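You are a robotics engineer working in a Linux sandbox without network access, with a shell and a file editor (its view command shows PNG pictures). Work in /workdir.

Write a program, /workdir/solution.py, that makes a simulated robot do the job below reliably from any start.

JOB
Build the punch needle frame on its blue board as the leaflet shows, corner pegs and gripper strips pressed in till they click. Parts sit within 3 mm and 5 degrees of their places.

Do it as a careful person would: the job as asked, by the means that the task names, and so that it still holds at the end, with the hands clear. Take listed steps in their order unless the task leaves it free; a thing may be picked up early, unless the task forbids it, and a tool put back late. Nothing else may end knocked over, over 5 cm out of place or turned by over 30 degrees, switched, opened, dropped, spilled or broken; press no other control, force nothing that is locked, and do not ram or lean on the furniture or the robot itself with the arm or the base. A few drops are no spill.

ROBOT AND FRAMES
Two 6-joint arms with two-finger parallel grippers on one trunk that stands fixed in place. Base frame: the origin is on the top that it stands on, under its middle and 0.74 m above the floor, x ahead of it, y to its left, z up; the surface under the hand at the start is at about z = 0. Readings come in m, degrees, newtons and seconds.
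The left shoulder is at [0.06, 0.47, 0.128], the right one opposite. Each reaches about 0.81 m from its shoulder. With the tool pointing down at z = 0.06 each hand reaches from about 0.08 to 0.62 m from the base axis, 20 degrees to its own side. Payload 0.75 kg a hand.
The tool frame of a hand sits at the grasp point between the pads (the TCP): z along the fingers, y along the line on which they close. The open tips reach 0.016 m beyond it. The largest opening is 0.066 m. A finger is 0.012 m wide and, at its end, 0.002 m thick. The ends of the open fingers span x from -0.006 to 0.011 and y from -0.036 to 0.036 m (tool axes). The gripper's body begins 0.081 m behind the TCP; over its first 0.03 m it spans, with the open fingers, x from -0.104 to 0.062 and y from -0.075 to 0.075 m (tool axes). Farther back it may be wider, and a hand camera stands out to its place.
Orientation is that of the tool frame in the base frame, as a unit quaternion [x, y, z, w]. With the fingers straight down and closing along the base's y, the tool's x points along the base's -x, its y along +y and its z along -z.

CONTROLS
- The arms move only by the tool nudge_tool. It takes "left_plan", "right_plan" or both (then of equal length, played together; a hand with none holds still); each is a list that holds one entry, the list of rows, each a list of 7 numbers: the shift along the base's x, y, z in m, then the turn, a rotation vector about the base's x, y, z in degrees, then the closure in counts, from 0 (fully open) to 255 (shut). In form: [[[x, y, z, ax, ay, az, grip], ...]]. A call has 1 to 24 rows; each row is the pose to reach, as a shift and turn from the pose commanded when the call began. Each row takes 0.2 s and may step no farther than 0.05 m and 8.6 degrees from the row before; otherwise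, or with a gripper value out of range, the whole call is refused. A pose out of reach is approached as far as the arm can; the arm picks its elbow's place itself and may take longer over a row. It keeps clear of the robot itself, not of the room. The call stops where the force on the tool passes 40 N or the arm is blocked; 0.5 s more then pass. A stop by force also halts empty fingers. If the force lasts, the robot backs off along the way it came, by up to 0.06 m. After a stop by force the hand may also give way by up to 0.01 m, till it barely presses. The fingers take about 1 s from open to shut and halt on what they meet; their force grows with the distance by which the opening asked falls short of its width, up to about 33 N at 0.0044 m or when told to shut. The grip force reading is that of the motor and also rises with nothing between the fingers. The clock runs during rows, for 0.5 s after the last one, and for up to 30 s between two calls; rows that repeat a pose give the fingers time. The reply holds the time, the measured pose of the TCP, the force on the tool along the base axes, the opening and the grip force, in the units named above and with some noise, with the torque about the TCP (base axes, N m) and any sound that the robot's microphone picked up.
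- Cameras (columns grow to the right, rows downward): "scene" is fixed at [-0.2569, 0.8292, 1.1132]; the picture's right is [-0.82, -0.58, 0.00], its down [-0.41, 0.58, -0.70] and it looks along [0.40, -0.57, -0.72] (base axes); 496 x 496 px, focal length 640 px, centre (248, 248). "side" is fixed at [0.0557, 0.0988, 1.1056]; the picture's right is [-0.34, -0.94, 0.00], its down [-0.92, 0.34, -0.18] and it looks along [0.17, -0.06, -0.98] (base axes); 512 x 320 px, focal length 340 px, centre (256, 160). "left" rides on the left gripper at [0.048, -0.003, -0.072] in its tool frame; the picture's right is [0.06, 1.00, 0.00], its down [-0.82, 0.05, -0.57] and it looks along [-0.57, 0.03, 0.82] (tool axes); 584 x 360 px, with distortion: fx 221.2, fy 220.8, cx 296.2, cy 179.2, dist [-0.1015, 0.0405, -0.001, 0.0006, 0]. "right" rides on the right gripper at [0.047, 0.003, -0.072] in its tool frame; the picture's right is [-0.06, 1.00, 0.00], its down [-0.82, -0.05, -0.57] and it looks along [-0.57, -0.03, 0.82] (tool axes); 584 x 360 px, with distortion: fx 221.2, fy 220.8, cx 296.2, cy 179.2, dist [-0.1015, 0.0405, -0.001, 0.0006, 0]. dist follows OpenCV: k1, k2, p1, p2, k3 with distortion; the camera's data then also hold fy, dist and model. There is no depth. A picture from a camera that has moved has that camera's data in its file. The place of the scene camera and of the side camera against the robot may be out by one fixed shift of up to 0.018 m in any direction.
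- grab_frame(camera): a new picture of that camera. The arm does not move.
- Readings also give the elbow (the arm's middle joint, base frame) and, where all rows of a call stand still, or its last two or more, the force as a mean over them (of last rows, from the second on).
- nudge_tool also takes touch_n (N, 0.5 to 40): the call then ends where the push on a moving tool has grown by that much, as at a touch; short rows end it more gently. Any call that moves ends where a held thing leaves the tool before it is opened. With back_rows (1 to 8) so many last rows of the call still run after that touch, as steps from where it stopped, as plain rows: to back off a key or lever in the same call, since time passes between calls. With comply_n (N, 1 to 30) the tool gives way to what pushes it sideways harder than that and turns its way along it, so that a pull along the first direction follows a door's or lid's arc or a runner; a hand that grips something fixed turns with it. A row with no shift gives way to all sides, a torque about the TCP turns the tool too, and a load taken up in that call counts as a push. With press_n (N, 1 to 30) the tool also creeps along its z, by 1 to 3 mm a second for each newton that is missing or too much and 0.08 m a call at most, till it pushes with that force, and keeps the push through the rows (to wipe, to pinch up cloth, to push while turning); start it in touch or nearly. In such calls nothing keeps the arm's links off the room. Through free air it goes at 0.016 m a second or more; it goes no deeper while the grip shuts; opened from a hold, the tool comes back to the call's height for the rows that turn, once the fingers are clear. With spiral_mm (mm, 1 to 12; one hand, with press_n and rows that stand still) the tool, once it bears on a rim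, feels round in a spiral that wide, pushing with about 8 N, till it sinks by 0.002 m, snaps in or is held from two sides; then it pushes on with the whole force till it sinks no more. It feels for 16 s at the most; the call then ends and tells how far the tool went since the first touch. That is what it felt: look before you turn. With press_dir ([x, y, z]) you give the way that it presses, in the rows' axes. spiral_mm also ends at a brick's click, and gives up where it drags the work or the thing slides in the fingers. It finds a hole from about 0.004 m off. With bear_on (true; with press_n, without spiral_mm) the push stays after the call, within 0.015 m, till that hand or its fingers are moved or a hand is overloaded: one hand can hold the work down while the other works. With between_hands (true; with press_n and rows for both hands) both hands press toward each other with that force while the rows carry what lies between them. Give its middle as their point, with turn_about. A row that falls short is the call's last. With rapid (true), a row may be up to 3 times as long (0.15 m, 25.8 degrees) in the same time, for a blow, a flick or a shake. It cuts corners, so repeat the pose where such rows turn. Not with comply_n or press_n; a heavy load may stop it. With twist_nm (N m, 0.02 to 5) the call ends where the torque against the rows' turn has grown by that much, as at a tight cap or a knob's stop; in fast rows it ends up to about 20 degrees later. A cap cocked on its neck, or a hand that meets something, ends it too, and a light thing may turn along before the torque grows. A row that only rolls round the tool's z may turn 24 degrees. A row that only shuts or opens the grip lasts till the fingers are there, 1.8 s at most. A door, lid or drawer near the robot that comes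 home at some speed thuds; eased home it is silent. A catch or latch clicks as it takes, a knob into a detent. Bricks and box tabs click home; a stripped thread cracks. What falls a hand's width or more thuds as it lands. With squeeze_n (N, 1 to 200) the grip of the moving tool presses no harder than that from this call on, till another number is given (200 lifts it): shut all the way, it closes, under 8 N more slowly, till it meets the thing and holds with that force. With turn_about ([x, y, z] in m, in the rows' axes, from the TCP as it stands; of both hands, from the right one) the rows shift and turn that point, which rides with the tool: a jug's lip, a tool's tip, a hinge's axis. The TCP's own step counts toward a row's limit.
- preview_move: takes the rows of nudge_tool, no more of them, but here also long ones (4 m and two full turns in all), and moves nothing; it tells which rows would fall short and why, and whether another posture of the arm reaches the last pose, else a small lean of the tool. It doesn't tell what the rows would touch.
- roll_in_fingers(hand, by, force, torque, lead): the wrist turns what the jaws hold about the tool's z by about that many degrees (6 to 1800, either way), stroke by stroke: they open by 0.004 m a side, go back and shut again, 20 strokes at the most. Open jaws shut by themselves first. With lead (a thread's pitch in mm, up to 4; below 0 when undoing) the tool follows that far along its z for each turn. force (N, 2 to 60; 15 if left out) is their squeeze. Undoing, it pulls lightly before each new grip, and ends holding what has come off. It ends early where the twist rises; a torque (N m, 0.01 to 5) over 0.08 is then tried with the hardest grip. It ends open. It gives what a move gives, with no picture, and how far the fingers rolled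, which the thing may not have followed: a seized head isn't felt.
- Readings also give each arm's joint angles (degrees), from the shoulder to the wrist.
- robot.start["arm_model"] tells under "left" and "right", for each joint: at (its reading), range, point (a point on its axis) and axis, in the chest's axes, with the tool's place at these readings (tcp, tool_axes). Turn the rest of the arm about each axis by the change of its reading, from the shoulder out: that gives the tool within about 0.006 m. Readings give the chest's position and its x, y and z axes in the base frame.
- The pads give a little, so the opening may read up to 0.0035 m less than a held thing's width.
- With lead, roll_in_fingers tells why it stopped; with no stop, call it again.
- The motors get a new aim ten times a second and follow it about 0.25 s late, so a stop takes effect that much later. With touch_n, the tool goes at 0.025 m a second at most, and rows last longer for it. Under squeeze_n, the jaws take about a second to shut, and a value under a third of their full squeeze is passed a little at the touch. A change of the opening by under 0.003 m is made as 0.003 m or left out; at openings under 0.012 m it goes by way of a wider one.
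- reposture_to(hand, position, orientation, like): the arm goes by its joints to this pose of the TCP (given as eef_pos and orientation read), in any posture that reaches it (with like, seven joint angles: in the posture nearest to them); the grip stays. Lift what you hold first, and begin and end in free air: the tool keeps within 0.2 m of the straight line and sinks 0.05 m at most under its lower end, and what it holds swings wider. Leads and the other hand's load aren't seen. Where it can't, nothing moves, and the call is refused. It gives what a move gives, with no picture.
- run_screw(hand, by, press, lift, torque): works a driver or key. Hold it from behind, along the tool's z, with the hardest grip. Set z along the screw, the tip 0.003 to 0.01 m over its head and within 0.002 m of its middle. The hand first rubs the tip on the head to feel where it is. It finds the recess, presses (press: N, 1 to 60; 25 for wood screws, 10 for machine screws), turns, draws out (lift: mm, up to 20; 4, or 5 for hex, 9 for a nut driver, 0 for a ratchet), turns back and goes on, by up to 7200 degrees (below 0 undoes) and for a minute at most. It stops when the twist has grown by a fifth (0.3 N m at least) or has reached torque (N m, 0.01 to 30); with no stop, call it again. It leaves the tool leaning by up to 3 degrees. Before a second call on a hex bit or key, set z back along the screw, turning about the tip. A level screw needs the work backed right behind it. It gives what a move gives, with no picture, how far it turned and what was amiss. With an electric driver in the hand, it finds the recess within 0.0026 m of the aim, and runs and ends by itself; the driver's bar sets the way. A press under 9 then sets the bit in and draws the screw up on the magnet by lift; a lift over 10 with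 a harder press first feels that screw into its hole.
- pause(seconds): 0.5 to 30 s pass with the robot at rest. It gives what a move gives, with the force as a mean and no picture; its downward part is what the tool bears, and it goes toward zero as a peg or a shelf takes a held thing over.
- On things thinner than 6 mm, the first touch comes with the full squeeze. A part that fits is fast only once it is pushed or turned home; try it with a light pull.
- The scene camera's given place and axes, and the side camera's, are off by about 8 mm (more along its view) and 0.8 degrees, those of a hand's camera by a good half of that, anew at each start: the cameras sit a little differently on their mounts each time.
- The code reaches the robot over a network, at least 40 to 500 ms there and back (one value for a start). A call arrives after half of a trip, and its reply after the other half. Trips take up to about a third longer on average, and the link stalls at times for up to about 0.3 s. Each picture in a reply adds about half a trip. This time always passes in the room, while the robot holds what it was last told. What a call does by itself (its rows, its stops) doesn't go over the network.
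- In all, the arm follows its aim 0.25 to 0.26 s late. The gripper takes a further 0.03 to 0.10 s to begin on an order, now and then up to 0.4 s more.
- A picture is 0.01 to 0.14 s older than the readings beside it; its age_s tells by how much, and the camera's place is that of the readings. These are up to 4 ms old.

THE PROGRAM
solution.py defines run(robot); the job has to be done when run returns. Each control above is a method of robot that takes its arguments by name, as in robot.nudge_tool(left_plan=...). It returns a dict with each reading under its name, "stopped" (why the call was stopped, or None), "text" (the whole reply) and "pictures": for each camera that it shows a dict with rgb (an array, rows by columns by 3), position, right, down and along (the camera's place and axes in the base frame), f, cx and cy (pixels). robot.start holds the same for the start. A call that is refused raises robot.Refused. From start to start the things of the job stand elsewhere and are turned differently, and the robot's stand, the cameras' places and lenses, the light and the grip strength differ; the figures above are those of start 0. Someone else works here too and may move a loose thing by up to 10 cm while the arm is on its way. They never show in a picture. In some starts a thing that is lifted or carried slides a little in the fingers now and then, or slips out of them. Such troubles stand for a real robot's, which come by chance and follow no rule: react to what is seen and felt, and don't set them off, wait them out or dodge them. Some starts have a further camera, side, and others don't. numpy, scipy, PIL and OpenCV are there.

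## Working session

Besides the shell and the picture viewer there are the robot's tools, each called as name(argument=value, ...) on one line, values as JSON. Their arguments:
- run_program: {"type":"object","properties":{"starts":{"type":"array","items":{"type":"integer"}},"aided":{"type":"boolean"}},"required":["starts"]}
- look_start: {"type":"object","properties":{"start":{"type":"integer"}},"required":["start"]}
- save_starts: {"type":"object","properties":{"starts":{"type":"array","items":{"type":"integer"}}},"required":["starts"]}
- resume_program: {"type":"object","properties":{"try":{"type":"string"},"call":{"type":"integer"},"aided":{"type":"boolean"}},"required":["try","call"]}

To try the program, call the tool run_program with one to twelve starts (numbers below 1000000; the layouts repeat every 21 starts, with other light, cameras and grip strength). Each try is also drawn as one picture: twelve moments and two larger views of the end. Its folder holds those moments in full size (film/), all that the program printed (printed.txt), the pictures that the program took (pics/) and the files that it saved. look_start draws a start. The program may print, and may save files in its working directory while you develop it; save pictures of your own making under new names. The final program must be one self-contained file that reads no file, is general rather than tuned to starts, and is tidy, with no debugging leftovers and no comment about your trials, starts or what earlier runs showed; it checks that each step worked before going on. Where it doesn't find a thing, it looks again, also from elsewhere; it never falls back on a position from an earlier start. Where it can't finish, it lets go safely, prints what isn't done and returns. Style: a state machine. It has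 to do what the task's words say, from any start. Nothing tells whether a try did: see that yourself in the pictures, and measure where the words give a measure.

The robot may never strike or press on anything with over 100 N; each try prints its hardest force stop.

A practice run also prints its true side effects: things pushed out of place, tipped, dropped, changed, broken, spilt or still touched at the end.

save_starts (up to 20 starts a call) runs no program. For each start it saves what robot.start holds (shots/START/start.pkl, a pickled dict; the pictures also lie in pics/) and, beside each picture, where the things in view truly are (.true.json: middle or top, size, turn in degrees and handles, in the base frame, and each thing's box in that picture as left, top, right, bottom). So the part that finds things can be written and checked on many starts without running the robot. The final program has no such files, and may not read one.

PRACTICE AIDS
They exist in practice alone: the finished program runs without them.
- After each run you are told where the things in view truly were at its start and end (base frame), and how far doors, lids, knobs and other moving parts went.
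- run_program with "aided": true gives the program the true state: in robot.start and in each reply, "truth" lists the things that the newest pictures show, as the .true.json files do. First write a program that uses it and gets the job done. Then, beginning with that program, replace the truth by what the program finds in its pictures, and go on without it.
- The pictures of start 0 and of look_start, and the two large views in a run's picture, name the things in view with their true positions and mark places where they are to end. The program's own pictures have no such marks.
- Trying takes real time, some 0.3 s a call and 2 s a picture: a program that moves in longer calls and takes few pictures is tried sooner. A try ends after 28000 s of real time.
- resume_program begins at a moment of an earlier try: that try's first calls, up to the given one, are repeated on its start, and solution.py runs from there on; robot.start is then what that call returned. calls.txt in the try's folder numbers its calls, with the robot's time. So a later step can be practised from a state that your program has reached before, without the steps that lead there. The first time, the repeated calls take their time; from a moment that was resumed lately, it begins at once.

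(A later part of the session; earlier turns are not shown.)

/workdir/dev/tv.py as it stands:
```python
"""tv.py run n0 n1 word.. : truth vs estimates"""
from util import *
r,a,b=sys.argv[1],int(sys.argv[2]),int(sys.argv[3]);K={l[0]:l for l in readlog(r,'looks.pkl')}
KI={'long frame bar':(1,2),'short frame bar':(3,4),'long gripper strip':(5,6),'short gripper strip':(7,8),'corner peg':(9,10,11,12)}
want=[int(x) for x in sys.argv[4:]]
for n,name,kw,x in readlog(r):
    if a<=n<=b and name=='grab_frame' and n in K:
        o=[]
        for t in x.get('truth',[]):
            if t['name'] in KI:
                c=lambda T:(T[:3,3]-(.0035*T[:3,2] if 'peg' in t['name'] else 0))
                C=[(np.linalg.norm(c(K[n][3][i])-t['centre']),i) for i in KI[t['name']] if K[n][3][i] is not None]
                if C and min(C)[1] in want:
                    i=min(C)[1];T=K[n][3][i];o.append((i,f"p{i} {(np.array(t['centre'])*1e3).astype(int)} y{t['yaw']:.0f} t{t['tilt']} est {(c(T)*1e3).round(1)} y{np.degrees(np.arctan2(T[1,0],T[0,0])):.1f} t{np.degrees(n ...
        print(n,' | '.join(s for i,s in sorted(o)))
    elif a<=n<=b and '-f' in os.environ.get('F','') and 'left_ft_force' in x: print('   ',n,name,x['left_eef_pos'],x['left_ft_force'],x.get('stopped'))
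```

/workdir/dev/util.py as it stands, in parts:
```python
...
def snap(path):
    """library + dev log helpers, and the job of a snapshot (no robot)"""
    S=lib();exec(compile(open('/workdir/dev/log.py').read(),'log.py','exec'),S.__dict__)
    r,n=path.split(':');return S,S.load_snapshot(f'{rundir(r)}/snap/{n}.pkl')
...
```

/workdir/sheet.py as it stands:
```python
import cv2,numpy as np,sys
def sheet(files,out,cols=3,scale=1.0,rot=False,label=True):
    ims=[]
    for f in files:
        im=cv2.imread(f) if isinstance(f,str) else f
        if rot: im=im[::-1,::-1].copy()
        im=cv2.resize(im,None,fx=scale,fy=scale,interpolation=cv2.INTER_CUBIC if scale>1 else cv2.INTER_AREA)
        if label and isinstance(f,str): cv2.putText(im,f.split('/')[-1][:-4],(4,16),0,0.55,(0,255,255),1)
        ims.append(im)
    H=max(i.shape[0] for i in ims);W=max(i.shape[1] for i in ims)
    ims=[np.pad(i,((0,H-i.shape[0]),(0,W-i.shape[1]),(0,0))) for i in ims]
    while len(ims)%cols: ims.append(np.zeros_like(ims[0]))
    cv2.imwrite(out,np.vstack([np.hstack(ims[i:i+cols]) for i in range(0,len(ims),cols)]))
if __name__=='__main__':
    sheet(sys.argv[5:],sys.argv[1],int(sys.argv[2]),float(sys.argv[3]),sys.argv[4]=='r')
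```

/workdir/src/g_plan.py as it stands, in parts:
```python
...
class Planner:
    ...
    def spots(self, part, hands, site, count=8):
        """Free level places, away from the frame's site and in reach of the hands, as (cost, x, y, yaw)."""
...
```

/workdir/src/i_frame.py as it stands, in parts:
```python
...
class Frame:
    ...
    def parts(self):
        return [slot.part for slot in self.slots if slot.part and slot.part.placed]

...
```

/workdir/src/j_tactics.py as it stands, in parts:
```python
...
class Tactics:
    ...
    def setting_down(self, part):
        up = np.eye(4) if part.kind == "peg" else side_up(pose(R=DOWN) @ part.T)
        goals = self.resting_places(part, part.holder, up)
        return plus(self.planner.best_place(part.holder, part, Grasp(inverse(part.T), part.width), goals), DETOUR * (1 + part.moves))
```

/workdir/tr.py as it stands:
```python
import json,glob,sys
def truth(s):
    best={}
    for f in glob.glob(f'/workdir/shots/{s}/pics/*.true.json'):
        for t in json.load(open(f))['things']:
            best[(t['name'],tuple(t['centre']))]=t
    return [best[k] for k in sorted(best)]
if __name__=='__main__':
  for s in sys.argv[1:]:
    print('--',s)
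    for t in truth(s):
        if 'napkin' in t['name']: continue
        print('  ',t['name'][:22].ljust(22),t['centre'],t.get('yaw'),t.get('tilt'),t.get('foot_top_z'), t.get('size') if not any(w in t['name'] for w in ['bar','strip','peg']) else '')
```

View /workdir/v/a.png

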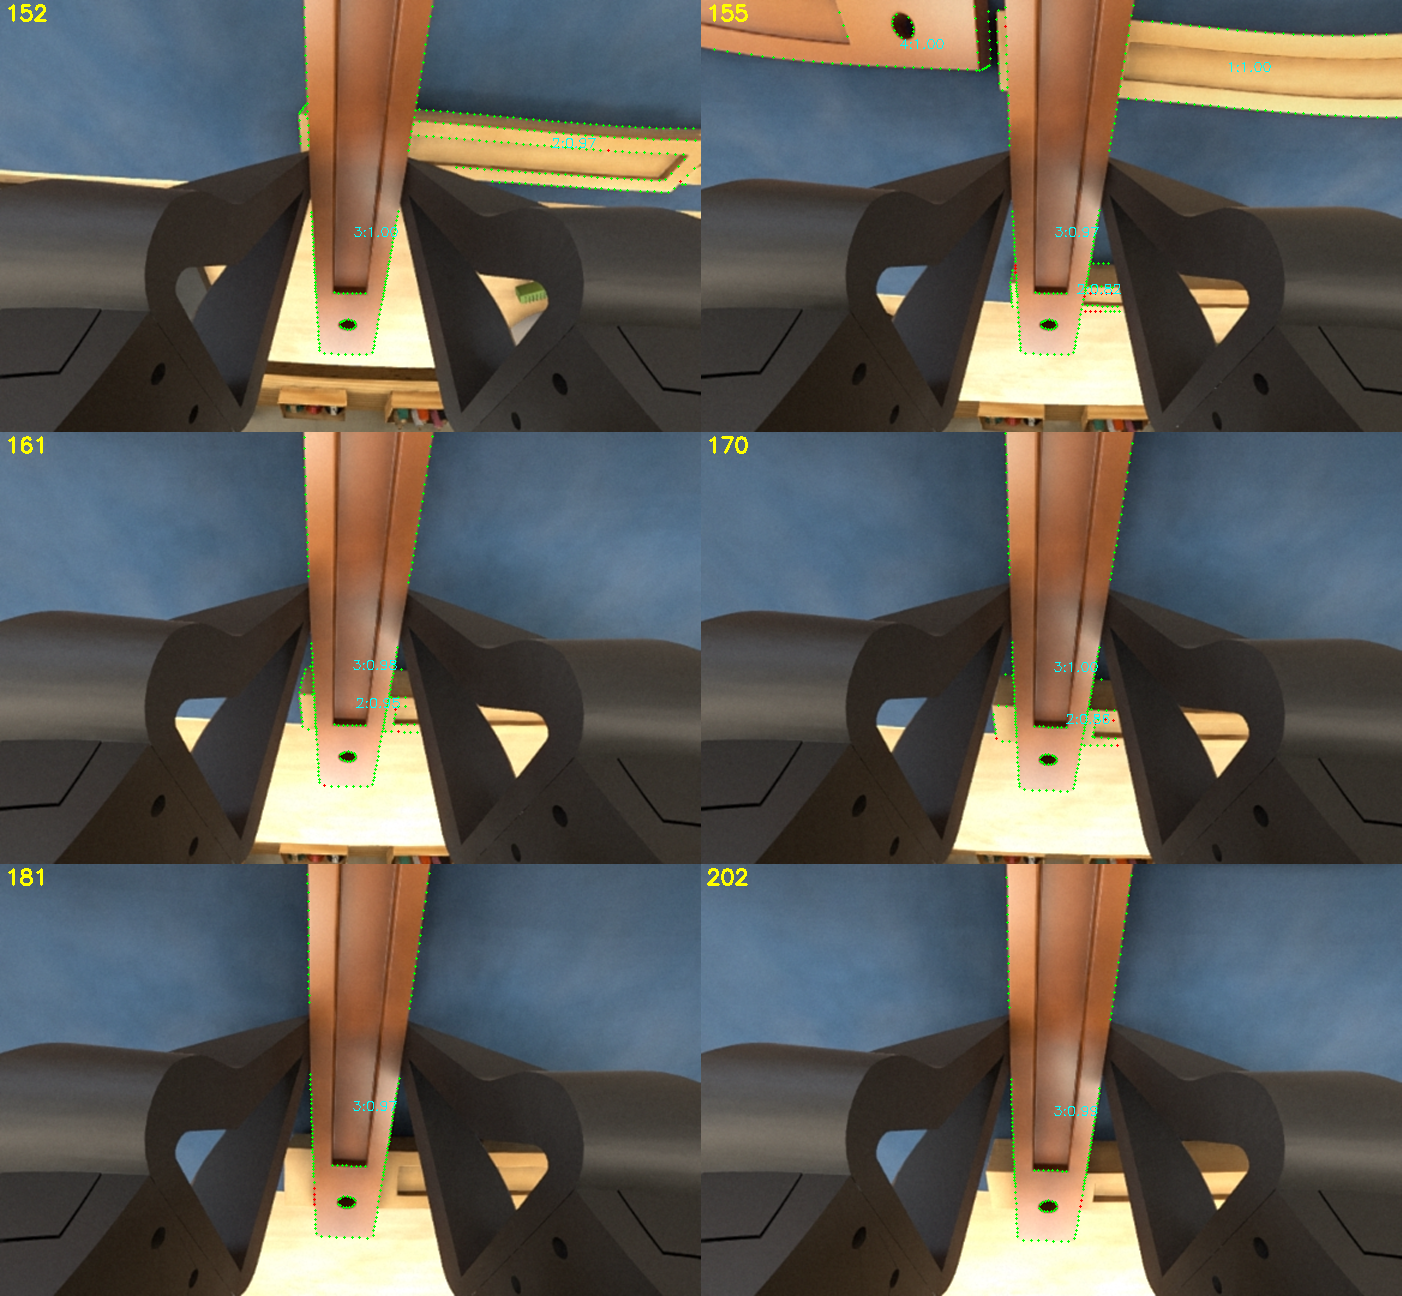

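```bash
cd /workdir/dev; python3 tv.py 027 50 147 1 2 | cut -c1-200; python3 lk.py 028 152 -s 5 -c 230,60,584,180; cat > t15.py <<'E'
from util import *
S,job=snap('028:257');W=job.world;p=W.parts[2]
print(job.planner.spots(p,{'left'},job.frame.site),S.rel if 0 else '',p.T)
print(job.tactics.setting_down(p))
E
python3 t15.py
```

```text
50 
55 p1 [195 379  20] y-100 t0 est [202.3 379.9  20.2] y79.8 t2.2 | p2 [401  94  20] y100 t0 est [409.1  94.   20.1] y100.0 t0.1
59 p1 [195 379  20] y-100 t0 est [202.3 379.8  20.2] y79.8 t2.2 | p2 [401  94  20] y100 t0 est [409.1  94.   20.1] y99.9 t0.1
67 p1 [195 379  20] y-100 t0 est [202.3 379.8  20.1] y79.8 t2.1 | p2 [401  94  69] y100 t1 est [408.8  95.1  68.2] y100.0 t1.0
71 p1 [195 379  20] y-100 t0 est [202.3 379.8  20.1] y79.8 t2.1 | p2 [214 138  50] y-90 t2 est [222.1 137.1  50.2] y-90.4 t2.4
74 p1 [195 379  20] y-100 t0 est [202.3 379.8  20.1] y79.8 t2.1 | p2 [220 137  25] y-89 t0 est [227.8 136.2  25.3] y-89.3 t0.2
82 p1 [195 379  20] y-100 t0 est [202.3 379.9  20.1] y79.8 t2.1 | p2 [216 136  23] y-90 t0 est [224.2 135.   22.6] y-90.0 t0.2
87 p1 [195 379  20] y-100 t0 est [202.3 379.8  20.1] y79.8 t2.1 | p2 [217 135  20] y-90 t0 est [224.2 135.7  20.1] y-89.8 t0.0
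90 p1 [195 379  20] y-100 t0 est [202.3 379.8  20.1] y79.8 t2.1 | p2 [217 135  20] y-90 t0 est [224.2 135.7  20.1] y-89.8 t0.0
93 p1 [195 379  20] y-100 t0 est [202.4 379.7  20.2] y79.7 t2.0 | p2 [217 135  20] y-90 t0 est [224.2 135.7  20.1] y-89.8 t0.0
97 p1 [195 379  20] y-100 t0 est [202.5 379.7  20.2] y79.7 t1.8 | p2 [217 135  20] y-90 t0 est [224.1 135.7  20.1] y-89.8 t0.0
109 p1 [193 379  74] y-100 t0 est [200.7 378.9  73.5] y79.5 t1.3 | p2 [217 135  20] y-90 t0 est [224.1 135.7  20.1] y-89.8 t0.0
112 p1 [376 138  36] y-89 t1 est [383.4 138.7  35.8] y90.4 t1.0 | p2 [217 135  20] y-90 t0 est [224.1 135.7  20.1] y-89.8 t0.0
115 p1 [376 137  23] y-90 t1 est [383.5 137.1  22. ] y90.3 t0.5 | p2 [217 135  20] y-90 t0 est [224.1 135.7  20.1] y-89.8 t0.0
119 p1 [375 136  22] y-90 t1 est [383.1 136.6  21.1] y90.3 t0.4 | p2 [217 135  20] y-90 t0 est [224.1 135.7  20.1] y-89.8 t0.0
124 p1 [375 137  20] y-90 t0 est [383.1 136.8  20.1] y90.4 t0.0 | p2 [217 135  20] y-90 t0 est [224.2 135.7  20.1] y-89.7 t0.0
127 p1 [375 137  20] y-90 t0 est [383.1 136.8  20.1] y90.4 t0.0 | p2 [217 135  20] y-90 t0 est [224.  135.6  20. ] y-89.7 t0.0
131 p1 [375 137  20] y-90 t0 est [383.1 136.8  20.1] y90.4 t0.0 | p2 [217 135  20] y-90 t0 est [224.  135.7  20. ] y-89.7 t0.0
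135 p1 [375 137  20] y-90 t0 est [383.1 136.8  20.1] y90.4 t0.0 | p2 [217 135  20] y-90 t0 est [224.  135.7  20. ] y-89.7 t0.0
147 p1 [375 137  20] y-90 t0 est [383.1 136.8  20.1] y90.4 t0.0 | p2 [217 135  20] y-90 t0 est [224.  135.7  20. ] y-89.7 t0.0
[(np.float64(0.49275192028998027), np.float64(0.27), np.float64(0.40500000000000014), np.float64(1.0471975511965976)), (np.float64(0.49275192028998027), np.float64(0.27), np.float64(0.40500000000000014), np.float64(2.0943951023931953)), (np.float64(1.087872203142408), np.float64(0.135), np.float64(0.2250000000000001), np.float64(1.5707963267948966)), (np.float64(1.1021025916013798), np.float64(0.12), np.float64(0.24), np.float64(1.3089969389957472)), (np.float64(1.1028066380691872), np.float64(0.12), np.float64(0.2250000000000001), np.float64(1.8325957145940461)), (np.float64(1.1471022028363276), np.float64(0.075), np.float64(0.24), np.float64(0.7853981633974483)), (np.float64(1.1621021200688377), np.float64(0.06), np.float64(0.24), np.float64(2.356194490192345)), (np.float64(1.162531074175575), np.float64(0.06), np.float64(0.255), np.float64(0.5235987755982988))]  [[-0.92  0.01  0.39  0.  ]
 [ 0.    1.   -0.01  0.  ]
 [-0.39 -0.01 -0.92 -0.  ]
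 [ 0.    0.    0.    1.  ]]
Move(cost=inf, hand=None, grasp=None, opening=None, goal=None)
```

View /workdir/v/a.png

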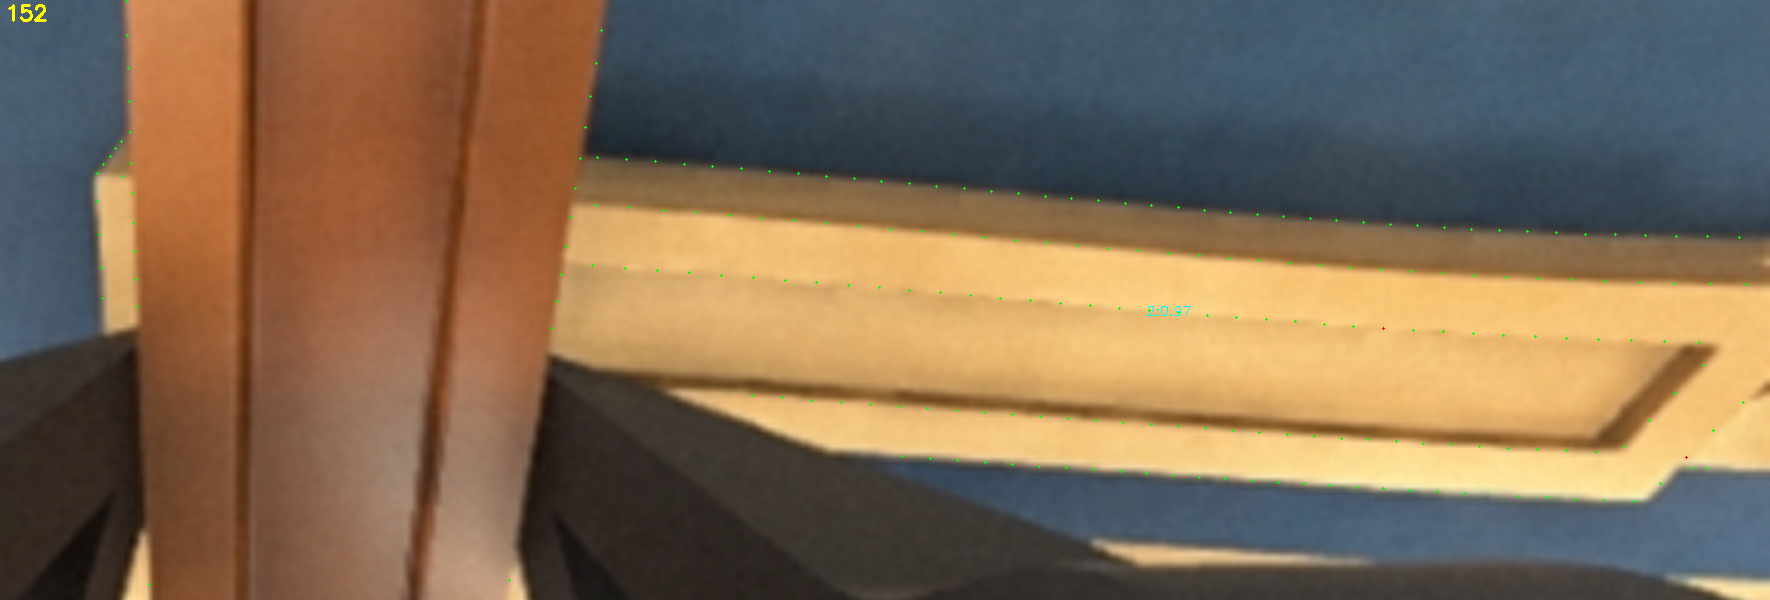

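```bash
cd /workdir; wc -l src/*.py dev/*.py; cat src/a_*.py src/b_*.py
```

```text
    85 src/a_math.py
   199 src/b_shapes.py
   150 src/c_arm.py
   260 src/d_vision.py
   293 src/e_world.py
   210 src/f_find.py
   261 src/g_plan.py
   215 src/h_hand.py
   126 src/i_frame.py
   104 src/j_tactics.py
   363 src/k_job.py
    30 dev/e1.py
    22 dev/e2.py
    54 dev/e3.py
    10 dev/e4.py
    11 dev/e5.py
    28 dev/e_survey.py
     6 dev/ed.py
    22 dev/layouts.py
    16 dev/lk.py
    51 dev/log.py
    41 dev/main.py
    50 dev/plansim.py
    12 dev/q.py
    17 dev/q2.py
    42 dev/t1.py
     7 dev/t10.py
     5 dev/t11.py
    25 dev/t12.py
    27 dev/t13.py
    10 dev/t14.py
     4 dev/t15.py
    68 dev/t2.py
    12 dev/t3.py
    16 dev/t4.py
    15 dev/t5.py
    34 dev/t6.py
    13 dev/t7.py
    18 dev/t8.py
    11 dev/t9.py
    16 dev/tv.py
    45 dev/util.py
    28 dev/x.py
  3032 total
import itertools
from dataclasses import dataclass, field, replace
from functools import partial

import cv2
import numpy as np
from scipy.spatial.transform import Rotation

cv2.setNumThreads(1)

# ------------------------------------------------------------------ poses

X, Y, Z = np.eye(3)
DOWN = np.diag([-1.0, 1.0, -1.0])
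DEG = np.pi / 180
norm = np.linalg.norm


def unit(v):
    return v / np.maximum(norm(v, axis=-1, keepdims=True), 1e-12)


def skew(v):
    return np.array([[0, -v[2], v[1]], [v[2], 0, -v[0]], [-v[1], v[0], 0]])


def turn(rotvec):
    return cv2.Rodrigues(np.asarray(rotvec, float).reshape(3, 1))[0]


def turn_of(R):
    return Rotation.from_matrix(R).as_rotvec()


def swing(a, b):
    """The shortest turn that takes the unit vector a to b, as a rotation vector."""
    axis = np.cross(a, b)
    return unit(axis) * np.arctan2(norm(axis), a @ b)


def pose(p=(0, 0, 0), R=np.eye(3)):
    T = np.eye(4)
    T[:3, :3], T[:3, 3] = R, p
    return T


def flat(x, y, z, yaw):
    return pose((x, y, z), turn(Z * yaw))


def heading(T):
    return np.arctan2(T[1, 0], T[0, 0])


def levelled(T):
    return flat(*T[:3, 3], heading(T))


def inverse(T):
    return pose(-T[:3, :3].T @ T[:3, 3], T[:3, :3].T)


def carry(T, points):
    return np.asarray(points) @ T[:3, :3].T + T[:3, 3]


def shifted(T, shift):
    return pose(T[:3, 3] + shift, T[:3, :3])


def nudged(T, step):
    """T after a shift (step[:3]) and a turn about its own origin (step[3:])."""
    return pose(T[:3, 3] + step[:3], turn(step[3:]) @ T[:3, :3])


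def step_between(A, B):
    return np.r_[B[:3, 3] - A[:3, 3], turn_of(B[:3, :3] @ A[:3, :3].T)]


def twists(point, R=np.eye(3)):
    """Maps a shift and a turn about `point`, in the axes R, to a twist about the origin."""
    out = np.zeros((6, 6))
    out[:3, :3] = out[3:, 3:] = R
    out[:3, 3:] = skew(point) @ R
    return out

# ------------------------------------------------------------------ shapes

FELT, WOOD, ORANGE, RED, GREEN, BROWN, ROBOT, OTHER = range(8)

BOARD_TOP = 0.008
FELT_HALF = np.array([0.1408, 0.4262])
BOARD_HALF = np.array([0.145, 0.43])
RACK_CENTRE, RACK_HALF, RACK_PITCH = np.array([-0.013, -0.3855, 0.0195]), np.array([0.1073, 0.015, 0.0115]), 0.058
BAR_WIDTH, BAR_HEIGHT, NOTCH_WIDTH, HOLE_RADIUS = 0.030, 0.024, 0.0308, 0.0042
LONG_NOTCH, SHORT_NOTCH = 0.100, 0.080
GROOVE_WIDTH, GROOVE_DEPTH = 0.0155, 0.004
STRIP_WIDTH, STRIP_HEIGHT, PIN_PITCH = 0.014, 0.012, 0.0035
HEAD_RADIUS, HEAD_LENGTH, SHANK_RADIUS, SHANK_LENGTH = 0.009, 0.014, 0.004, 0.021
SITE_HALF = np.array([0.13, 0.11])
FINGER_TIP = np.array([0.0035, 0.0, 0.0155])
SAMPLE_STEP = 0.002


class Shape:
    """Points on a thing's edges, each with its tangent and the normals of the two faces that meet there,
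    and the boxes that the thing fills."""

    def __init__(self, stuff):
        self.stuff = stuff
        self.samples, self.boxes = [], []

    def edge(self, a, b, first, second, outline=True, stuff=None):
        a, b = np.array(a, float), np.array(b, float)
        count = max(2, round(norm(b - a) / SAMPLE_STEP))
        for i in range(count):
            self.samples.append((a + (b - a) * (i + 0.5) / count, unit(b - a), first, second, outline,
                                 self.stuff if stuff is None else stuff, i - count // 2, norm(b - a) / count))

    def ring(self, centre, radius, first, facing, outline, count=16):
        for i in range(count):
            out = turn(Z * 2 * np.pi * i / count) @ X
            self.samples.append((centre + radius * out, np.cross(Z, out), first, facing * out, outline,
                                 self.stuff, i, 4 * np.pi * radius / count))

    def prism(self, profile, width, centre=(0, 0, 0), stuff=None):
        """A profile in x and z, anticlockwise, drawn out along y."""
        corners = np.array([(x, 0, z) for x, z in profile]) + centre
        ends = np.roll(corners, -1, axis=0)
        normals = np.cross(Y, unit(ends - corners))
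        for a, b, normal, earlier in zip(corners, ends, normals, np.roll(normals, 1, axis=0)):
            for side in (Y, -Y):
                self.edge(a + side * width / 2, b + side * width / 2, normal, side, stuff=stuff)
            self.edge(a - Y * width / 2, a + Y * width / 2, normal, earlier, np.cross(normal, earlier)[1] > 0, stuff)

    def block(self, half, centre=(0, 0, 0), stuff=None):
        x, y, z = half
        self.prism([(-x, -z), (x, -z), (x, z), (-x, z)], 2 * y, centre, stuff)
        self.boxes.append(np.r_[np.subtract(centre, half), np.add(centre, half)])

    def done(self, low, high):
        (self.point, self.tangent, self.first, self.second,
         self.outline, self.stuffs, self.rank, self.spacing) = map(np.array, zip(*self.samples))
        self.boxes, self.low, self.high = np.array(self.boxes), np.array(low), np.array(high)
        self.corners = np.array(list(itertools.product(*zip(low, high))))
        return self

    def seen_from(self, eye):
        """The edge points, their tangents and their outward directions, and which of them face the eye
        and lie on the outline."""
        sight = unit(eye - self.point)
        a, b = (sight * self.first).sum(1), (sight * self.second).sum(1)
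        outline = self.outline & (a * b <= 0)
        shown = (np.maximum(a, b) > 0) & (outline | (np.minimum(abs(a), abs(b)) > 0.15))
        return self.point, self.tangent, self.first + self.second, shown, outline

    def hides(self, points, eye, margin):
        ray = eye - points
        ray[abs(ray) < 1e-9] = 1e-9
        a = (self.boxes[:, :3] - margin - points[:, None]) / ray[:, None]
        b = (self.boxes[:, 3:] + margin - points[:, None]) / ray[:, None]
        enter, leave = np.minimum(a, b).max(2), np.maximum(a, b).min(2)
        return ((leave > np.maximum(enter, 0)) & (enter < 1)).any(1)

    def distance(self, points):
        """From each point to the thing, below zero inside it."""
        gap = np.maximum(self.boxes[:, :3] - points[:, None], points[:, None] - self.boxes[:, 3:])
        return (norm(np.maximum(gap, 0), axis=2) + np.minimum(gap.max(2), 0)).min(1)


class PegShape(Shape):
    """A peg along z, head up, with its origin under the head."""

    PROFILE = ((HEAD_LENGTH, 0.0063), (HEAD_LENGTH - 0.003, HEAD_RADIUS), (0.001, HEAD_RADIUS), (0, 0.008),
               (0, SHANK_RADIUS), (0.001 - SHANK_LENGTH, SHANK_RADIUS), (-SHANK_LENGTH, 0.003))

    def __init__(self):
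        super().__init__(BROWN)
        slopes = [np.array([0.0, 1.0])] + [unit(np.array([z0 - z1, r1 - r0]))
                                           for (z0, r0), (z1, r1) in zip(self.PROFILE, self.PROFILE[1:])] + [np.array([0.0, -1.0])]
        self.flanks = []
        for i, (z, radius) in enumerate(self.PROFILE):
            if i != 4:
                count = 28 if radius > 0.005 else 14
                for k in range(count):
                    out = turn(Z * 2 * np.pi * k / count) @ X
                    first, second = (s[0] * out + s[1] * Z for s in slopes[i:i + 2])
                    self.samples.append((z * Z + radius * out, np.cross(Z, out), first, second, True, BROWN, k, 0.004))
        self.rims = len(self.samples)
        for top, bottom, radius in ((HEAD_LENGTH - 0.004, 0.002, HEAD_RADIUS), (-0.002, 0.002 - SHANK_LENGTH, SHANK_RADIUS)):
            for side in (1, -1):
                for k, z in enumerate(np.arange(bottom, top + 1e-4, 0.002)):
                    self.samples.append((z * Z, Z, X, X, True, BROWN, k, 0.004))
                    self.flanks.append(side * radius)
        self.flanks = np.array(self.flanks)
        self.cylinders = ((0.0005, HEAD_LENGTH - 0.0005, HEAD_RADIUS), (0.0005 - SHANK_LENGTH, 0.001, SHANK_RADIUS))
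        self.done((-HEAD_RADIUS, -HEAD_RADIUS, -SHANK_LENGTH), (HEAD_RADIUS, HEAD_RADIUS, HEAD_LENGTH))

    def seen_from(self, eye):
        point, tangent, outward, shown, outline = super().seen_from(eye)
        point, toward = point.copy(), unit(eye * [1, 1, 0])
        lean = np.minimum(abs(self.flanks) / max(norm(eye[:2]), 1e-6), 1)
        out = np.outer(lean, toward) + np.outer(np.sign(self.flanks) * np.sqrt(1 - lean ** 2), np.cross(Z, toward))
        point[self.rims:] += out * abs(self.flanks)[:, None]
        outward[self.rims:], outline[self.rims:] = out, lean < 0.9
        return point, tangent, outward, outline | (shown & (point[:, 2] == HEAD_LENGTH) & (toward @ eye < eye[2])), outline

    def hides(self, points, eye, margin):
        ray, hit = eye - points, np.zeros(len(points), bool)
        for bottom, top, radius in self.cylinders:
            ends = np.sort((np.array([bottom - margin, top + margin]) - points[:, 2:]) / (ray[:, 2:] + 1e-12), axis=1)
            enter, leave = np.maximum(ends[:, 0], 0), np.minimum(ends[:, 1], 1)
            nearest = -(points[:, :2] * ray[:, :2]).sum(1) / ((ray[:, :2] ** 2).sum(1) + 1e-12)
            at = points + np.clip(nearest, enter, leave)[:, None] * ray
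            hit |= (enter < leave) & (norm(at[:, :2], axis=1) < radius + margin)
        return hit

    def distance(self, points):
        gaps = [np.c_[norm(points[:, :2], axis=1) - radius, np.maximum(bottom - points[:, 2], points[:, 2] - top)]
                for bottom, top, radius in self.cylinders]
        return np.min([norm(np.maximum(g, 0), axis=1) + np.minimum(g.max(1), 0) for g in gaps], axis=0)


def bar_shape(stuff, length, notch, notches_up, groove):
    shape = Shape(stuff)
    end, w, h = length / 2, BAR_WIDTH / 2, BAR_HEIGHT / 2
    a, b = notch - NOTCH_WIDTH / 2, notch + NOTCH_WIDTH / 2
    profile = [(-end, -h), (end, -h), (end, h), (b, h), (b, 0), (a, 0), (a, h), (-a, h), (-a, 0), (-b, 0), (-b, h), (-end, h)]
    shape.prism(profile if notches_up else [(-x, -z) for x, z in profile], BAR_WIDTH)
    x, y, floor = groove / 2, GROOVE_WIDTH / 2, h - GROOVE_DEPTH
    low, high = (-h, 0) if notches_up else (0, h)
    boxes = [(-a, -w, -h, a, w, floor)]
    for s in (1, -1):
        shape.edge((-x, s * y, h), (x, s * y, h), Z, -s * Y, False)
        shape.edge((s * x, -y, h), (s * x, y, h), Z, -s * X, False)
        shape.ring(np.array([s * notch, 0, high]), HOLE_RADIUS, Z, -1, False)
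        boxes += [(-a, s * y, floor, a, s * w, h), (s * x, -w, floor, s * a, w, h),
                  (s * a, -w, low, s * b, w, high), (s * b, -w, -h, s * end, w, h)]
    shape.boxes = [np.r_[np.minimum(box[:3], box[3:]), np.maximum(box[:3], box[3:])] for box in boxes]
    return shape.done((-end, -w, -h), (end, w, h))


def strip_shape(stuff, length):
    shape, half = Shape(stuff), np.array([length, STRIP_WIDTH, STRIP_HEIGHT]) / 2
    shape.block(half)
    return shape.done(-half, half)


def board_shape():
    shape = Shape(WOOD)
    x, y = FELT_HALF
    for s in (1, -1):
        shape.edge((-x, s * y, BOARD_TOP), (x, s * y, BOARD_TOP), Z + s * Y / 99, -Z + s * Y / 99, stuff=FELT)
        shape.edge((s * x, -y, BOARD_TOP), (s * x, y, BOARD_TOP), Z + s * X / 99, -Z + s * X / 99, stuff=FELT)
    shape.block(RACK_HALF, RACK_CENTRE)
    for i in range(4):
        shape.ring(RACK_CENTRE + ((i - 1.5) * RACK_PITCH, 0, RACK_HALF[2]), 0.0046, Z, -1, False)
    return shape.done((*-BOARD_HALF, 0), (*BOARD_HALF, RACK_CENTRE[2] + RACK_HALF[2]))


def finger_lines(width, side):
    """One finger's edges in the tool frame: far inner root, far tip, near tip, outer tip and outer shoulder."""
    far, near = np.array([-0.0014, width / 2, 0.0155]), np.array([0.0084, width / 2, 0.0155])
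    outer = near + 0.002 * Y
    return np.array([far + 0.085 * np.array([-0.367, 0.103, -1]), far, near, outer,
                     outer + 0.036 * np.array([0.2, 0.438, -1])]) * [1, side, 1]


def finger_shape(width):
    shape = Shape(ROBOT)
    for side in (1, -1):
        root, far, near, outer, shoulder = finger_lines(width, side)
        for a, b, span, out in ((far, root, (0.05, 0.65), -side * Y), (far, near, (0.15, 0.85), -side * Y),
                                (outer, shoulder, (0.06, 0.72), X + Z)):
            shape.edge(a + (b - a) * span[0], a + (b - a) * span[1], out / 99 + Z, out / 99 - Z)
    shape.boxes = np.zeros((0, 6))
    return shape.done((-0.03, -0.05, -0.05), (0.02, 0.05, 0.02))


SHAPES = {"board": board_shape(), "peg": PegShape(),
          "long bar": bar_shape(WOOD, 0.26, LONG_NOTCH, True, 0.1515),
          "short bar": bar_shape(ORANGE, 0.22, SHORT_NOTCH, False, 0.1113),
          "long strip": strip_shape(RED, 0.15), "short strip": strip_shape(GREEN, 0.11)}
KIT = {"long bar": 2, "short bar": 2, "long strip": 2, "short strip": 2, "peg": 4}
```

```bash
cd /workdir; cat src/c_*.py src/h_*.py
```

```text
# ------------------------------------------------------------------ arms

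FULL_OPENING = 0.066
JOINT_LOW = np.array([-170, -85, 18, -110, 14, -168]) * DEG
JOINT_HIGH = np.array([170, 78, 155, 110, 122, 168]) * DEG
PLAY = np.array([0.2, 0.85, 0.35, 0.15, 0.25, 0.22]) * DEG
LINK_WEIGHTS = (7.8, 4.9, 3.9, 5.9)
SHOULDER = np.eye(6)[1]


class Setback(Exception):
    """A step went otherwise than planned."""


def joint_margin(q):
    """How far a posture is from the nearest joint limit."""
    return np.minimum(q - JOINT_LOW, JOINT_HIGH - q).min()


class Chain:
    """Waist, shoulder, elbow and a ball wrist; all angles are zero with the arm straight up."""

    def __init__(self, model, chest):
        point = np.array(model["point"]) + chest
        self.shoulder = point[1]
        self.upper = norm(point[3] - point[1])
        self.fore = norm(point[5] - point[3])
        self.hand = norm(model["tcp"] + chest - point[5])

    def forward(self, q):
        """The tool's pose, and a point on and the direction of each joint's axis."""
        R, p = np.eye(3), self.shoulder
        points, axes = [], []
        for angle, axis, length in zip(q, (Z, Y, Y, Z, Y, Z), (0, self.upper, self.fore, 0, 0, self.hand)):
            points.append(p)
            axes.append(R @ axis)
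            R = R @ turn(axis * angle)
            p = p + R[:, 2] * length
        return pose(p, R), np.array(points), np.array(axes)

    def inverse(self, T):
        w = T[:3, 3] - self.hand * T[:3, 2] - self.shoulder
        a, b = self.upper, self.fore
        elbow = np.arccos(np.clip((w @ w - a * a - b * b) / (2 * a * b), -1, 1))
        waist = np.arctan2(w[1], w[0])
        lift = np.arctan2(norm(w[:2]), w[2]) - np.arctan2(b * np.sin(elbow), a + b * np.cos(elbow))
        R = (turn(Z * waist) @ turn(Y * (lift + elbow))).T @ T[:3, :3]
        return np.array([waist, lift, elbow, np.arctan2(R[1, 2], R[0, 2]),
                         np.arccos(np.clip(R[2, 2], -1, 1)), np.arctan2(R[2, 1], -R[2, 0])])

    def gravity(self, q):
        T, p, axes = self.forward(q)
        centres = np.array([(p[1] + p[2]) / 2, (p[2] + p[3]) / 2, p[4], (p[4] + T[:3, 3]) / 2])
        torque = np.zeros(6)
        for joint, first in ((1, 0), (2, 1), (3, 3), (4, 3)):
            lever = np.dot(LINK_WEIGHTS[first:], centres[first:] - p[joint])
            torque[joint] = lever[0] * axes[joint, 1] - lever[1] * axes[joint, 0]
        return torque


class Arm:
    """Moves one arm in the terms of its own readings, making up for the friction in its joints."""

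    def __init__(self, robot, name):
        self.robot, self.name = robot, name
        start = robot.start
        self.chain = Chain(start["arm_model"][name], np.array(start["chest position"]))
        self.grip = self.clicks = 0
        self.read(start)
        self.command, self.way, self.play = self.q, np.zeros(6), PLAY

    def read(self, reply):
        self.reply = reply
        self.clicks += "snap" in reply.get("heard", "") or "click" in reply.get("heard", "")
        R = Rotation.from_quat(reply[self.name + "_orientation"]).as_matrix()
        self.T = pose(reply[self.name + "_eef_pos"], R)
        self.q = self.chain.inverse(self.T)
        self.width = reply[self.name + "_grip_width"]
        self.force = np.array(reply.get(self.name + "_mean force", reply[self.name + "_ft_force"]))

    def send(self, steps, **options):
        """Plays shifts and turns from the present command; false if the arm was stopped or fell short."""
        rows = [[*map(float, s[:3]), *map(float, s[3:] / DEG), int(self.grip)] for s in steps]
        try:
            self.read(self.robot.nudge_tool(**{self.name + "_plan": [rows]}, **options))
        except self.robot.Refused as refusal:
            raise Setback(f"a move of the {self.name} arm was refused") from refusal
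        if self.reply["stopped"] or "out of reach" in self.reply["text"]:
            self.command, self.way = self.q + SHOULDER * self.play, SHOULDER
            return False
        return True

    def rest(self, seconds=0.5):
        self.read(self.robot.pause(seconds=seconds))

    def follow(self, postures):
        """Runs through the postures. Each joint's command leads by its play, which is learnt where it turns back."""
        before, origin = self.q, self.chain.forward(self.command)[0]
        steps, last, way, command = [], before, self.way, self.command
        for q in postures:
            moving = abs(q - last) > 0.03 * DEG
            way = np.where(moving, np.sign(q - last), way)
            command = np.where(moving, q + way * self.play, command)
            last = np.where(moving, q, last)
            steps.append(step_between(origin, self.chain.forward(command)[0]))
        if not self.send(steps + steps[-1:]):
            return False
        went = np.clip(way * (self.q - before) / DEG, 0, 1)
        turned_back = (way * self.way < 0) & (abs(last - before) > 0.8 * DEG) & (abs(last - before).max() < 20 * DEG)
        self.play = np.clip(self.play + 0.15 * turned_back * np.clip(way * (last - self.q), -PLAY, PLAY), PLAY / 2, 2 * PLAY)
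        lead = (1 - went) * np.clip(command - self.q, -2 * self.play, 2 * self.play) + went * way * self.play
        self.command, self.way = self.q + lead, way
        return True

    def lean(self, angle):
        """Lowers the shoulder's command alone."""
        origin, commands = self.chain.forward(self.command)[0], self.command + np.outer(np.linspace(0.25, 1, 4) * angle, SHOULDER)
        self.command, self.way = commands[-1], np.where(SHOULDER, 1, self.way)
        return self.send([step_between(origin, self.chain.forward(q)[0]) for q in commands])

    def push(self, force):
        """Goes down till it has pushed that hard, and eases off."""
        steps = np.outer(np.linspace(0, 1, 25)[1:], np.r_[-0.075 * Z, 0, 0, 0])
        if self.send(steps, touch_n=force):
            self.send(-steps[3::4])

    def between(self, a, b, stride=0.03):
        """Postures from a to b with all joints turning evenly, a row's step apart at most."""
        poses = [self.chain.forward(q)[0] for q in np.linspace(a, b, 7)]
        steps = np.array([step_between(A, B) for A, B in zip(poses, poses[1:])])
        count = int(6 * max(norm(steps[:, :3], axis=1).max() / stride, norm(steps[:, 3:], axis=1).max() / (5.5 * DEG))) + 1
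        return list(np.linspace(a, b, count + 1)[1:])

    def line(self, start, goal, stride):
        """Postures along a short straight way between two poses."""
        step = step_between(start, goal)
        count = int(max(norm(step[:3]) / stride, norm(step[3:]) / (4 * DEG))) + 1
        return [self.chain.inverse(nudged(start, step * (i + 1) / count)) for i in range(count)]

    def run(self, postures):
        """Runs through any number of postures; false if the arm was stopped or fell short."""
        for part in np.array_split(postures, len(postures) // 22 + 1):
            if not self.follow(part) or abs(self.q - part[-1]).max() > 4 * DEG:
                return False
        return True

    def set_opening(self, width):
        self.grip = round(255 * (1 - np.clip(width / FULL_OPENING, 0, 1)))
        self.send([np.zeros(6)] * 2)

# ------------------------------------------------------------------ hands

JOINT_SETS = np.array(list(itertools.product((0, 1), repeat=6)))[1:]
JOINT_JUMP = np.array([0.08, 0.08, 0.1, 0.2, 0.25, 0.2]) * DEG


def viewpoint(target, yaw, distance, slant=0.0):
    """The tool's pose at which the free part of its camera's picture shows the target."""
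    R = turn(Z * yaw) @ turn(Y * (16 * DEG - slant)) @ DOWN
    return pose(np.array(target) - R @ (SIGHT * distance + CAMERA_PLACE), R)


class Hand:
    """An arm with its gripper and its camera, moved in the terms of the room."""

    def __init__(self, arm, world, planner, palette):
        self.arm, self.name, self.world, self.planner, self.palette = arm, arm.name, world, planner, palette
        self.side = 1 if self.name == "left" else -1
        self.other = None

    @property
    def T(self):
        return self.world.tool(self.name, self.arm.q)[0]

    @property
    def load(self):
        return next((part for part in self.world.parts if part.holder == self.name), None)

    def points(self):
        """Points on the hand and on what it holds, in the tool frame."""
        points, part = hand_points(self.arm.width), self.load
        if part:
            corners = part.shape.corners
            points = np.vstack([points, carry(part.T, np.linspace(corners[:4], corners[4:], 9).reshape(-1, 3))])
        return points

    def take_readings(self):
        self.other.arm.read(self.arm.reply)
        for hand in (self, self.other):
            self.world.follow_arm(hand.name, hand.arm.q)

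    def snap(self):
        self.arm.rest()
        self.take_readings()
        self.check_load()
        frame = self.arm.robot.grab_frame(camera=self.name)["pictures"][self.name]
        q = self.arm.chain.inverse(camera_pose(frame) @ inverse(self.world.stated_mount[self.name]))
        picture = Picture(frame, self.name, q, self.arm.width)
        self.palette.classify(picture)
        return picture

    def look(self):
        picture = self.snap()
        self.world.observe(picture)
        return picture

    def open_to(self, width):
        if abs(width - self.arm.width) > 0.0015 or self.arm.grip == 255:
            self.arm.set_opening(width)

    def close(self):
        self.arm.set_opening(0)
        self.arm.rest()
        self.take_readings()

    def check_load(self):
        part = self.load
        if part and self.arm.width < part.width - 0.005:
            self.world.forget(part)
            raise Setback(f"the {part.kind} slipped out of the {self.name} hand")

    def run(self, postures):
        free = self.arm.run(postures)
        self.take_readings()
        self.check_load()
        if not free:
            raise Setback(f"the {self.name} arm didn't get there: {self.arm.reply['stopped'] or 'out of reach'}")

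    def slide(self, goal, stride=0.012):
        """Goes straight to a pose nearby."""
        self.run(self.arm.line(self.arm.T, self.world.reading_for(self.name, goal), stride))

    def raised(self, T):
        """The pose above T in which all clears the parts, drawn in as far as the arm's reach calls for."""
        T = shifted(T, Z * max(0, CARRY_HEIGHT - carry(T, self.points())[:, 2].min()))
        inward = unit((self.arm.chain.shoulder - T[:3, 3]) * (1, 1, 0))
        for _ in range(10):
            if self.planner.posture(self.name, T)[2] > JOINT_LOW[2]:
                break
            T = shifted(T, 0.004 * inward)
        return T

    def risk(self, postures):
        """How near a way comes to the fixtures, the parts, the other hand and the joints' limits."""
        offset = self.world.errors[self.name][OFFSET]
        points = np.array([carry(self.arm.chain.forward(q + offset)[0], self.points()[::3]) for q in postures])
        other = carry(self.other.T, self.other.points()[::7])
        gaps = (self.planner.fixture_gap(points).min(1) - 0.025, points[..., 2].min(1) - CARRY_HEIGHT + 0.004,
                norm(points[:, ::3, None] - other, axis=3).min((1, 2)) - 0.08, np.array([joint_margin(q) for q in postures]))
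        return sum(max(0, min(0, gap[0], gap[-1]) - gap.min()) for gap in gaps) + 1e-4 * len(postures)

    def travel(self, goal):
        """Goes up, over and down, by way of the board's middle where the direct way is tight."""
        arm, reading = self.arm, lambda T: self.world.reading_for(self.name, T)
        start, end = self.raised(self.T), self.raised(goal)
        middle = (start[:3, 3] + end[:3, 3]) / 2
        hubs = [middle + 0.02 * Z] + [np.array([0.3, y, middle[2] + 0.01]) for y in (middle[1], 0.25 * self.side)]
        routes = []
        for vias in [[]] + [[pose(hub, T[:3, :3]) for T in (start, end)] for hub in hubs]:
            stops = [arm.chain.inverse(reading(T)) for T in (start, *vias, end)]
            routes.append([stops[0]] + [q for a, b in zip(stops, stops[1:]) for q in arm.between(a, b)])
            if self.risk(routes[-1]) < 0.008:
                break
        route = min(routes, key=self.risk)
        self.run(arm.line(arm.T, reading(start), 0.02) + route[1:] + arm.line(reading(end), reading(goal), 0.02))

    def settle(self, goal, marks, tolerance, tries=8, scale=np.diag([1, 1, 0.4])):
        """Turns as few joints as will do till the marks, points in the tool frame, are where the goal has them."""
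        arm, aim = self.arm, self.world.reading_for(self.name, goal)
        for attempt in range(tries + 1):
            T, points, axes = arm.chain.forward(arm.q)
            at = carry(T, marks)
            miss = (carry(aim, marks) - at) @ scale
            worst = norm(miss, axis=1).max()
            if worst < tolerance or attempt == tries:
                return worst
            wanted = np.r_[miss.ravel() / np.sqrt(len(at)), 0.015 * step_between(T, aim)[3:]]
            levers = np.cross(axes[:, None], at - points[:, None]) @ scale / np.sqrt(len(at))
            J = np.c_[levers.reshape(6, -1), 0.015 * axes].T
            options = []
            for moved in JOINT_SETS:
                K = J * moved
                change = np.linalg.solve(K.T @ K + 1e-5 * np.eye(6), K.T @ wanted)
                options.append((norm(wanted - K @ change) ** 2 + norm(K * JOINT_JUMP) ** 2, change))
            self.run([arm.q + min(options, key=lambda option: option[0])[1]])

    def see(self, *bodies):
        """Looks, and makes sure that these are where they are thought to be."""
        self.look()
        for body in bodies:
            if body.seen != self.world.clock:
                body.missed = max(body.missed, 2)
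                raise Setback(f"the {body.kind} is not where it was")

    def approach(self, goal):
        """Goes to a pose with the other hand out of the way, and opens if there is no load."""
        self.other.park()
        self.travel(goal)
        if not self.load:
            self.open_to(FULL_OPENING)

    def look_about(self, goal):
        """Looks from both sides of a pose, where the load hides less of what lies under it."""
        for offset in (-0.07, 0.05):
            T = self.raised(goal @ pose(X * offset))
            if np.isfinite(self.planner.awkwardness(self.name, T)) and self.planner.fixture_gap(carry(T, self.points())).min() > 0:
                self.travel(T)
                self.look()

    def take(self, part, move):
        """From over the part: closes round it, and makes sure that the pads have its width between them."""
        aim = lambda: self.world.locate(part)[0] @ move.grasp.tool
        depth = FINGER_TIP[2] - carry(inverse(move.grasp.tool), part.shape.corners)[:, 2].clip(0).min() + 0.005
        part.failed_grasps.append(move.grasp.tool)
        self.open_to(move.opening)
        self.slide(backed(aim(), depth))
        self.look()
        self.settle(backed(aim(), depth), FINGER_TIP[None], 0.0007, tries=4)
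        self.slide(aim(), 0.008)
        self.settle(aim(), FINGER_TIP[None], 0.001, tries=2, scale=np.eye(3))
        self.close()
        if not -0.0037 < self.arm.width - move.grasp.width < 0.0025:
            self.world.loosen(part, SLIPPED if part.holder else MOVED[part.kind])
            raise Setback(f"the fingers missed the {part.kind}")
        self.world.grip(part, self.name, inverse(move.grasp.tool))
        part.width, part.failed_grasps = move.grasp.width, []
        if part.kind == "peg":
            part.T = hanging(part.T, Z)

    def sink(self, aim, marks, aside):
        """Lines the load up just over an opening and lowers it by the shoulder alone; true if it went in."""
        arm = self.arm
        _, points, axes = arm.chain.forward(arm.q)
        arc = np.cross(axes[1], carry(aim(), marks).mean(0) - points[1])
        rise = arc / arc[2]
        self.settle(shifted(aim(), 0.0035 * rise + aside), marks, 0.0005, 10, np.array([X, Y, (-rise[0], -rise[1], 0.15)]))
        height = lambda: (carry(self.T, marks) - carry(aim(), marks))[:, 2].mean()
        for angle in ((height() + 0.004) / -arc[2] + (arm.play + arm.q - arm.command)[1], 0.45 * DEG, 0.45 * DEG):
            arm.lean(angle)
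            self.take_readings()
            if height() < -0.0022:
                break
        self.look()
        return height() < -0.0022

    def push_till_click(self, forces):
        clicks = self.arm.clicks
        for force in forces:
            self.arm.push(force)
            self.take_readings()
            if self.arm.clicks > clicks:
                return True
        return False

    def let_go(self, opening):
        part = self.load
        self.open_to(opening)
        self.world.rehome(part, None)
        self.world.loosen(part, six(0.002, 0.1) if part.kind == "peg" else six(0.0007, (0.015, 0.015, 0.005)))
        self.slide(backed(self.T, HOVER))

    def park(self):
        if self.side * self.T[1, 3] < 0.36 or self.T[2, 3] < 0.12:
            self.travel(pose((0.28, 0.42 * self.side, 0.16), turn(-Z * self.side * 30 * DEG) @ DOWN))
```

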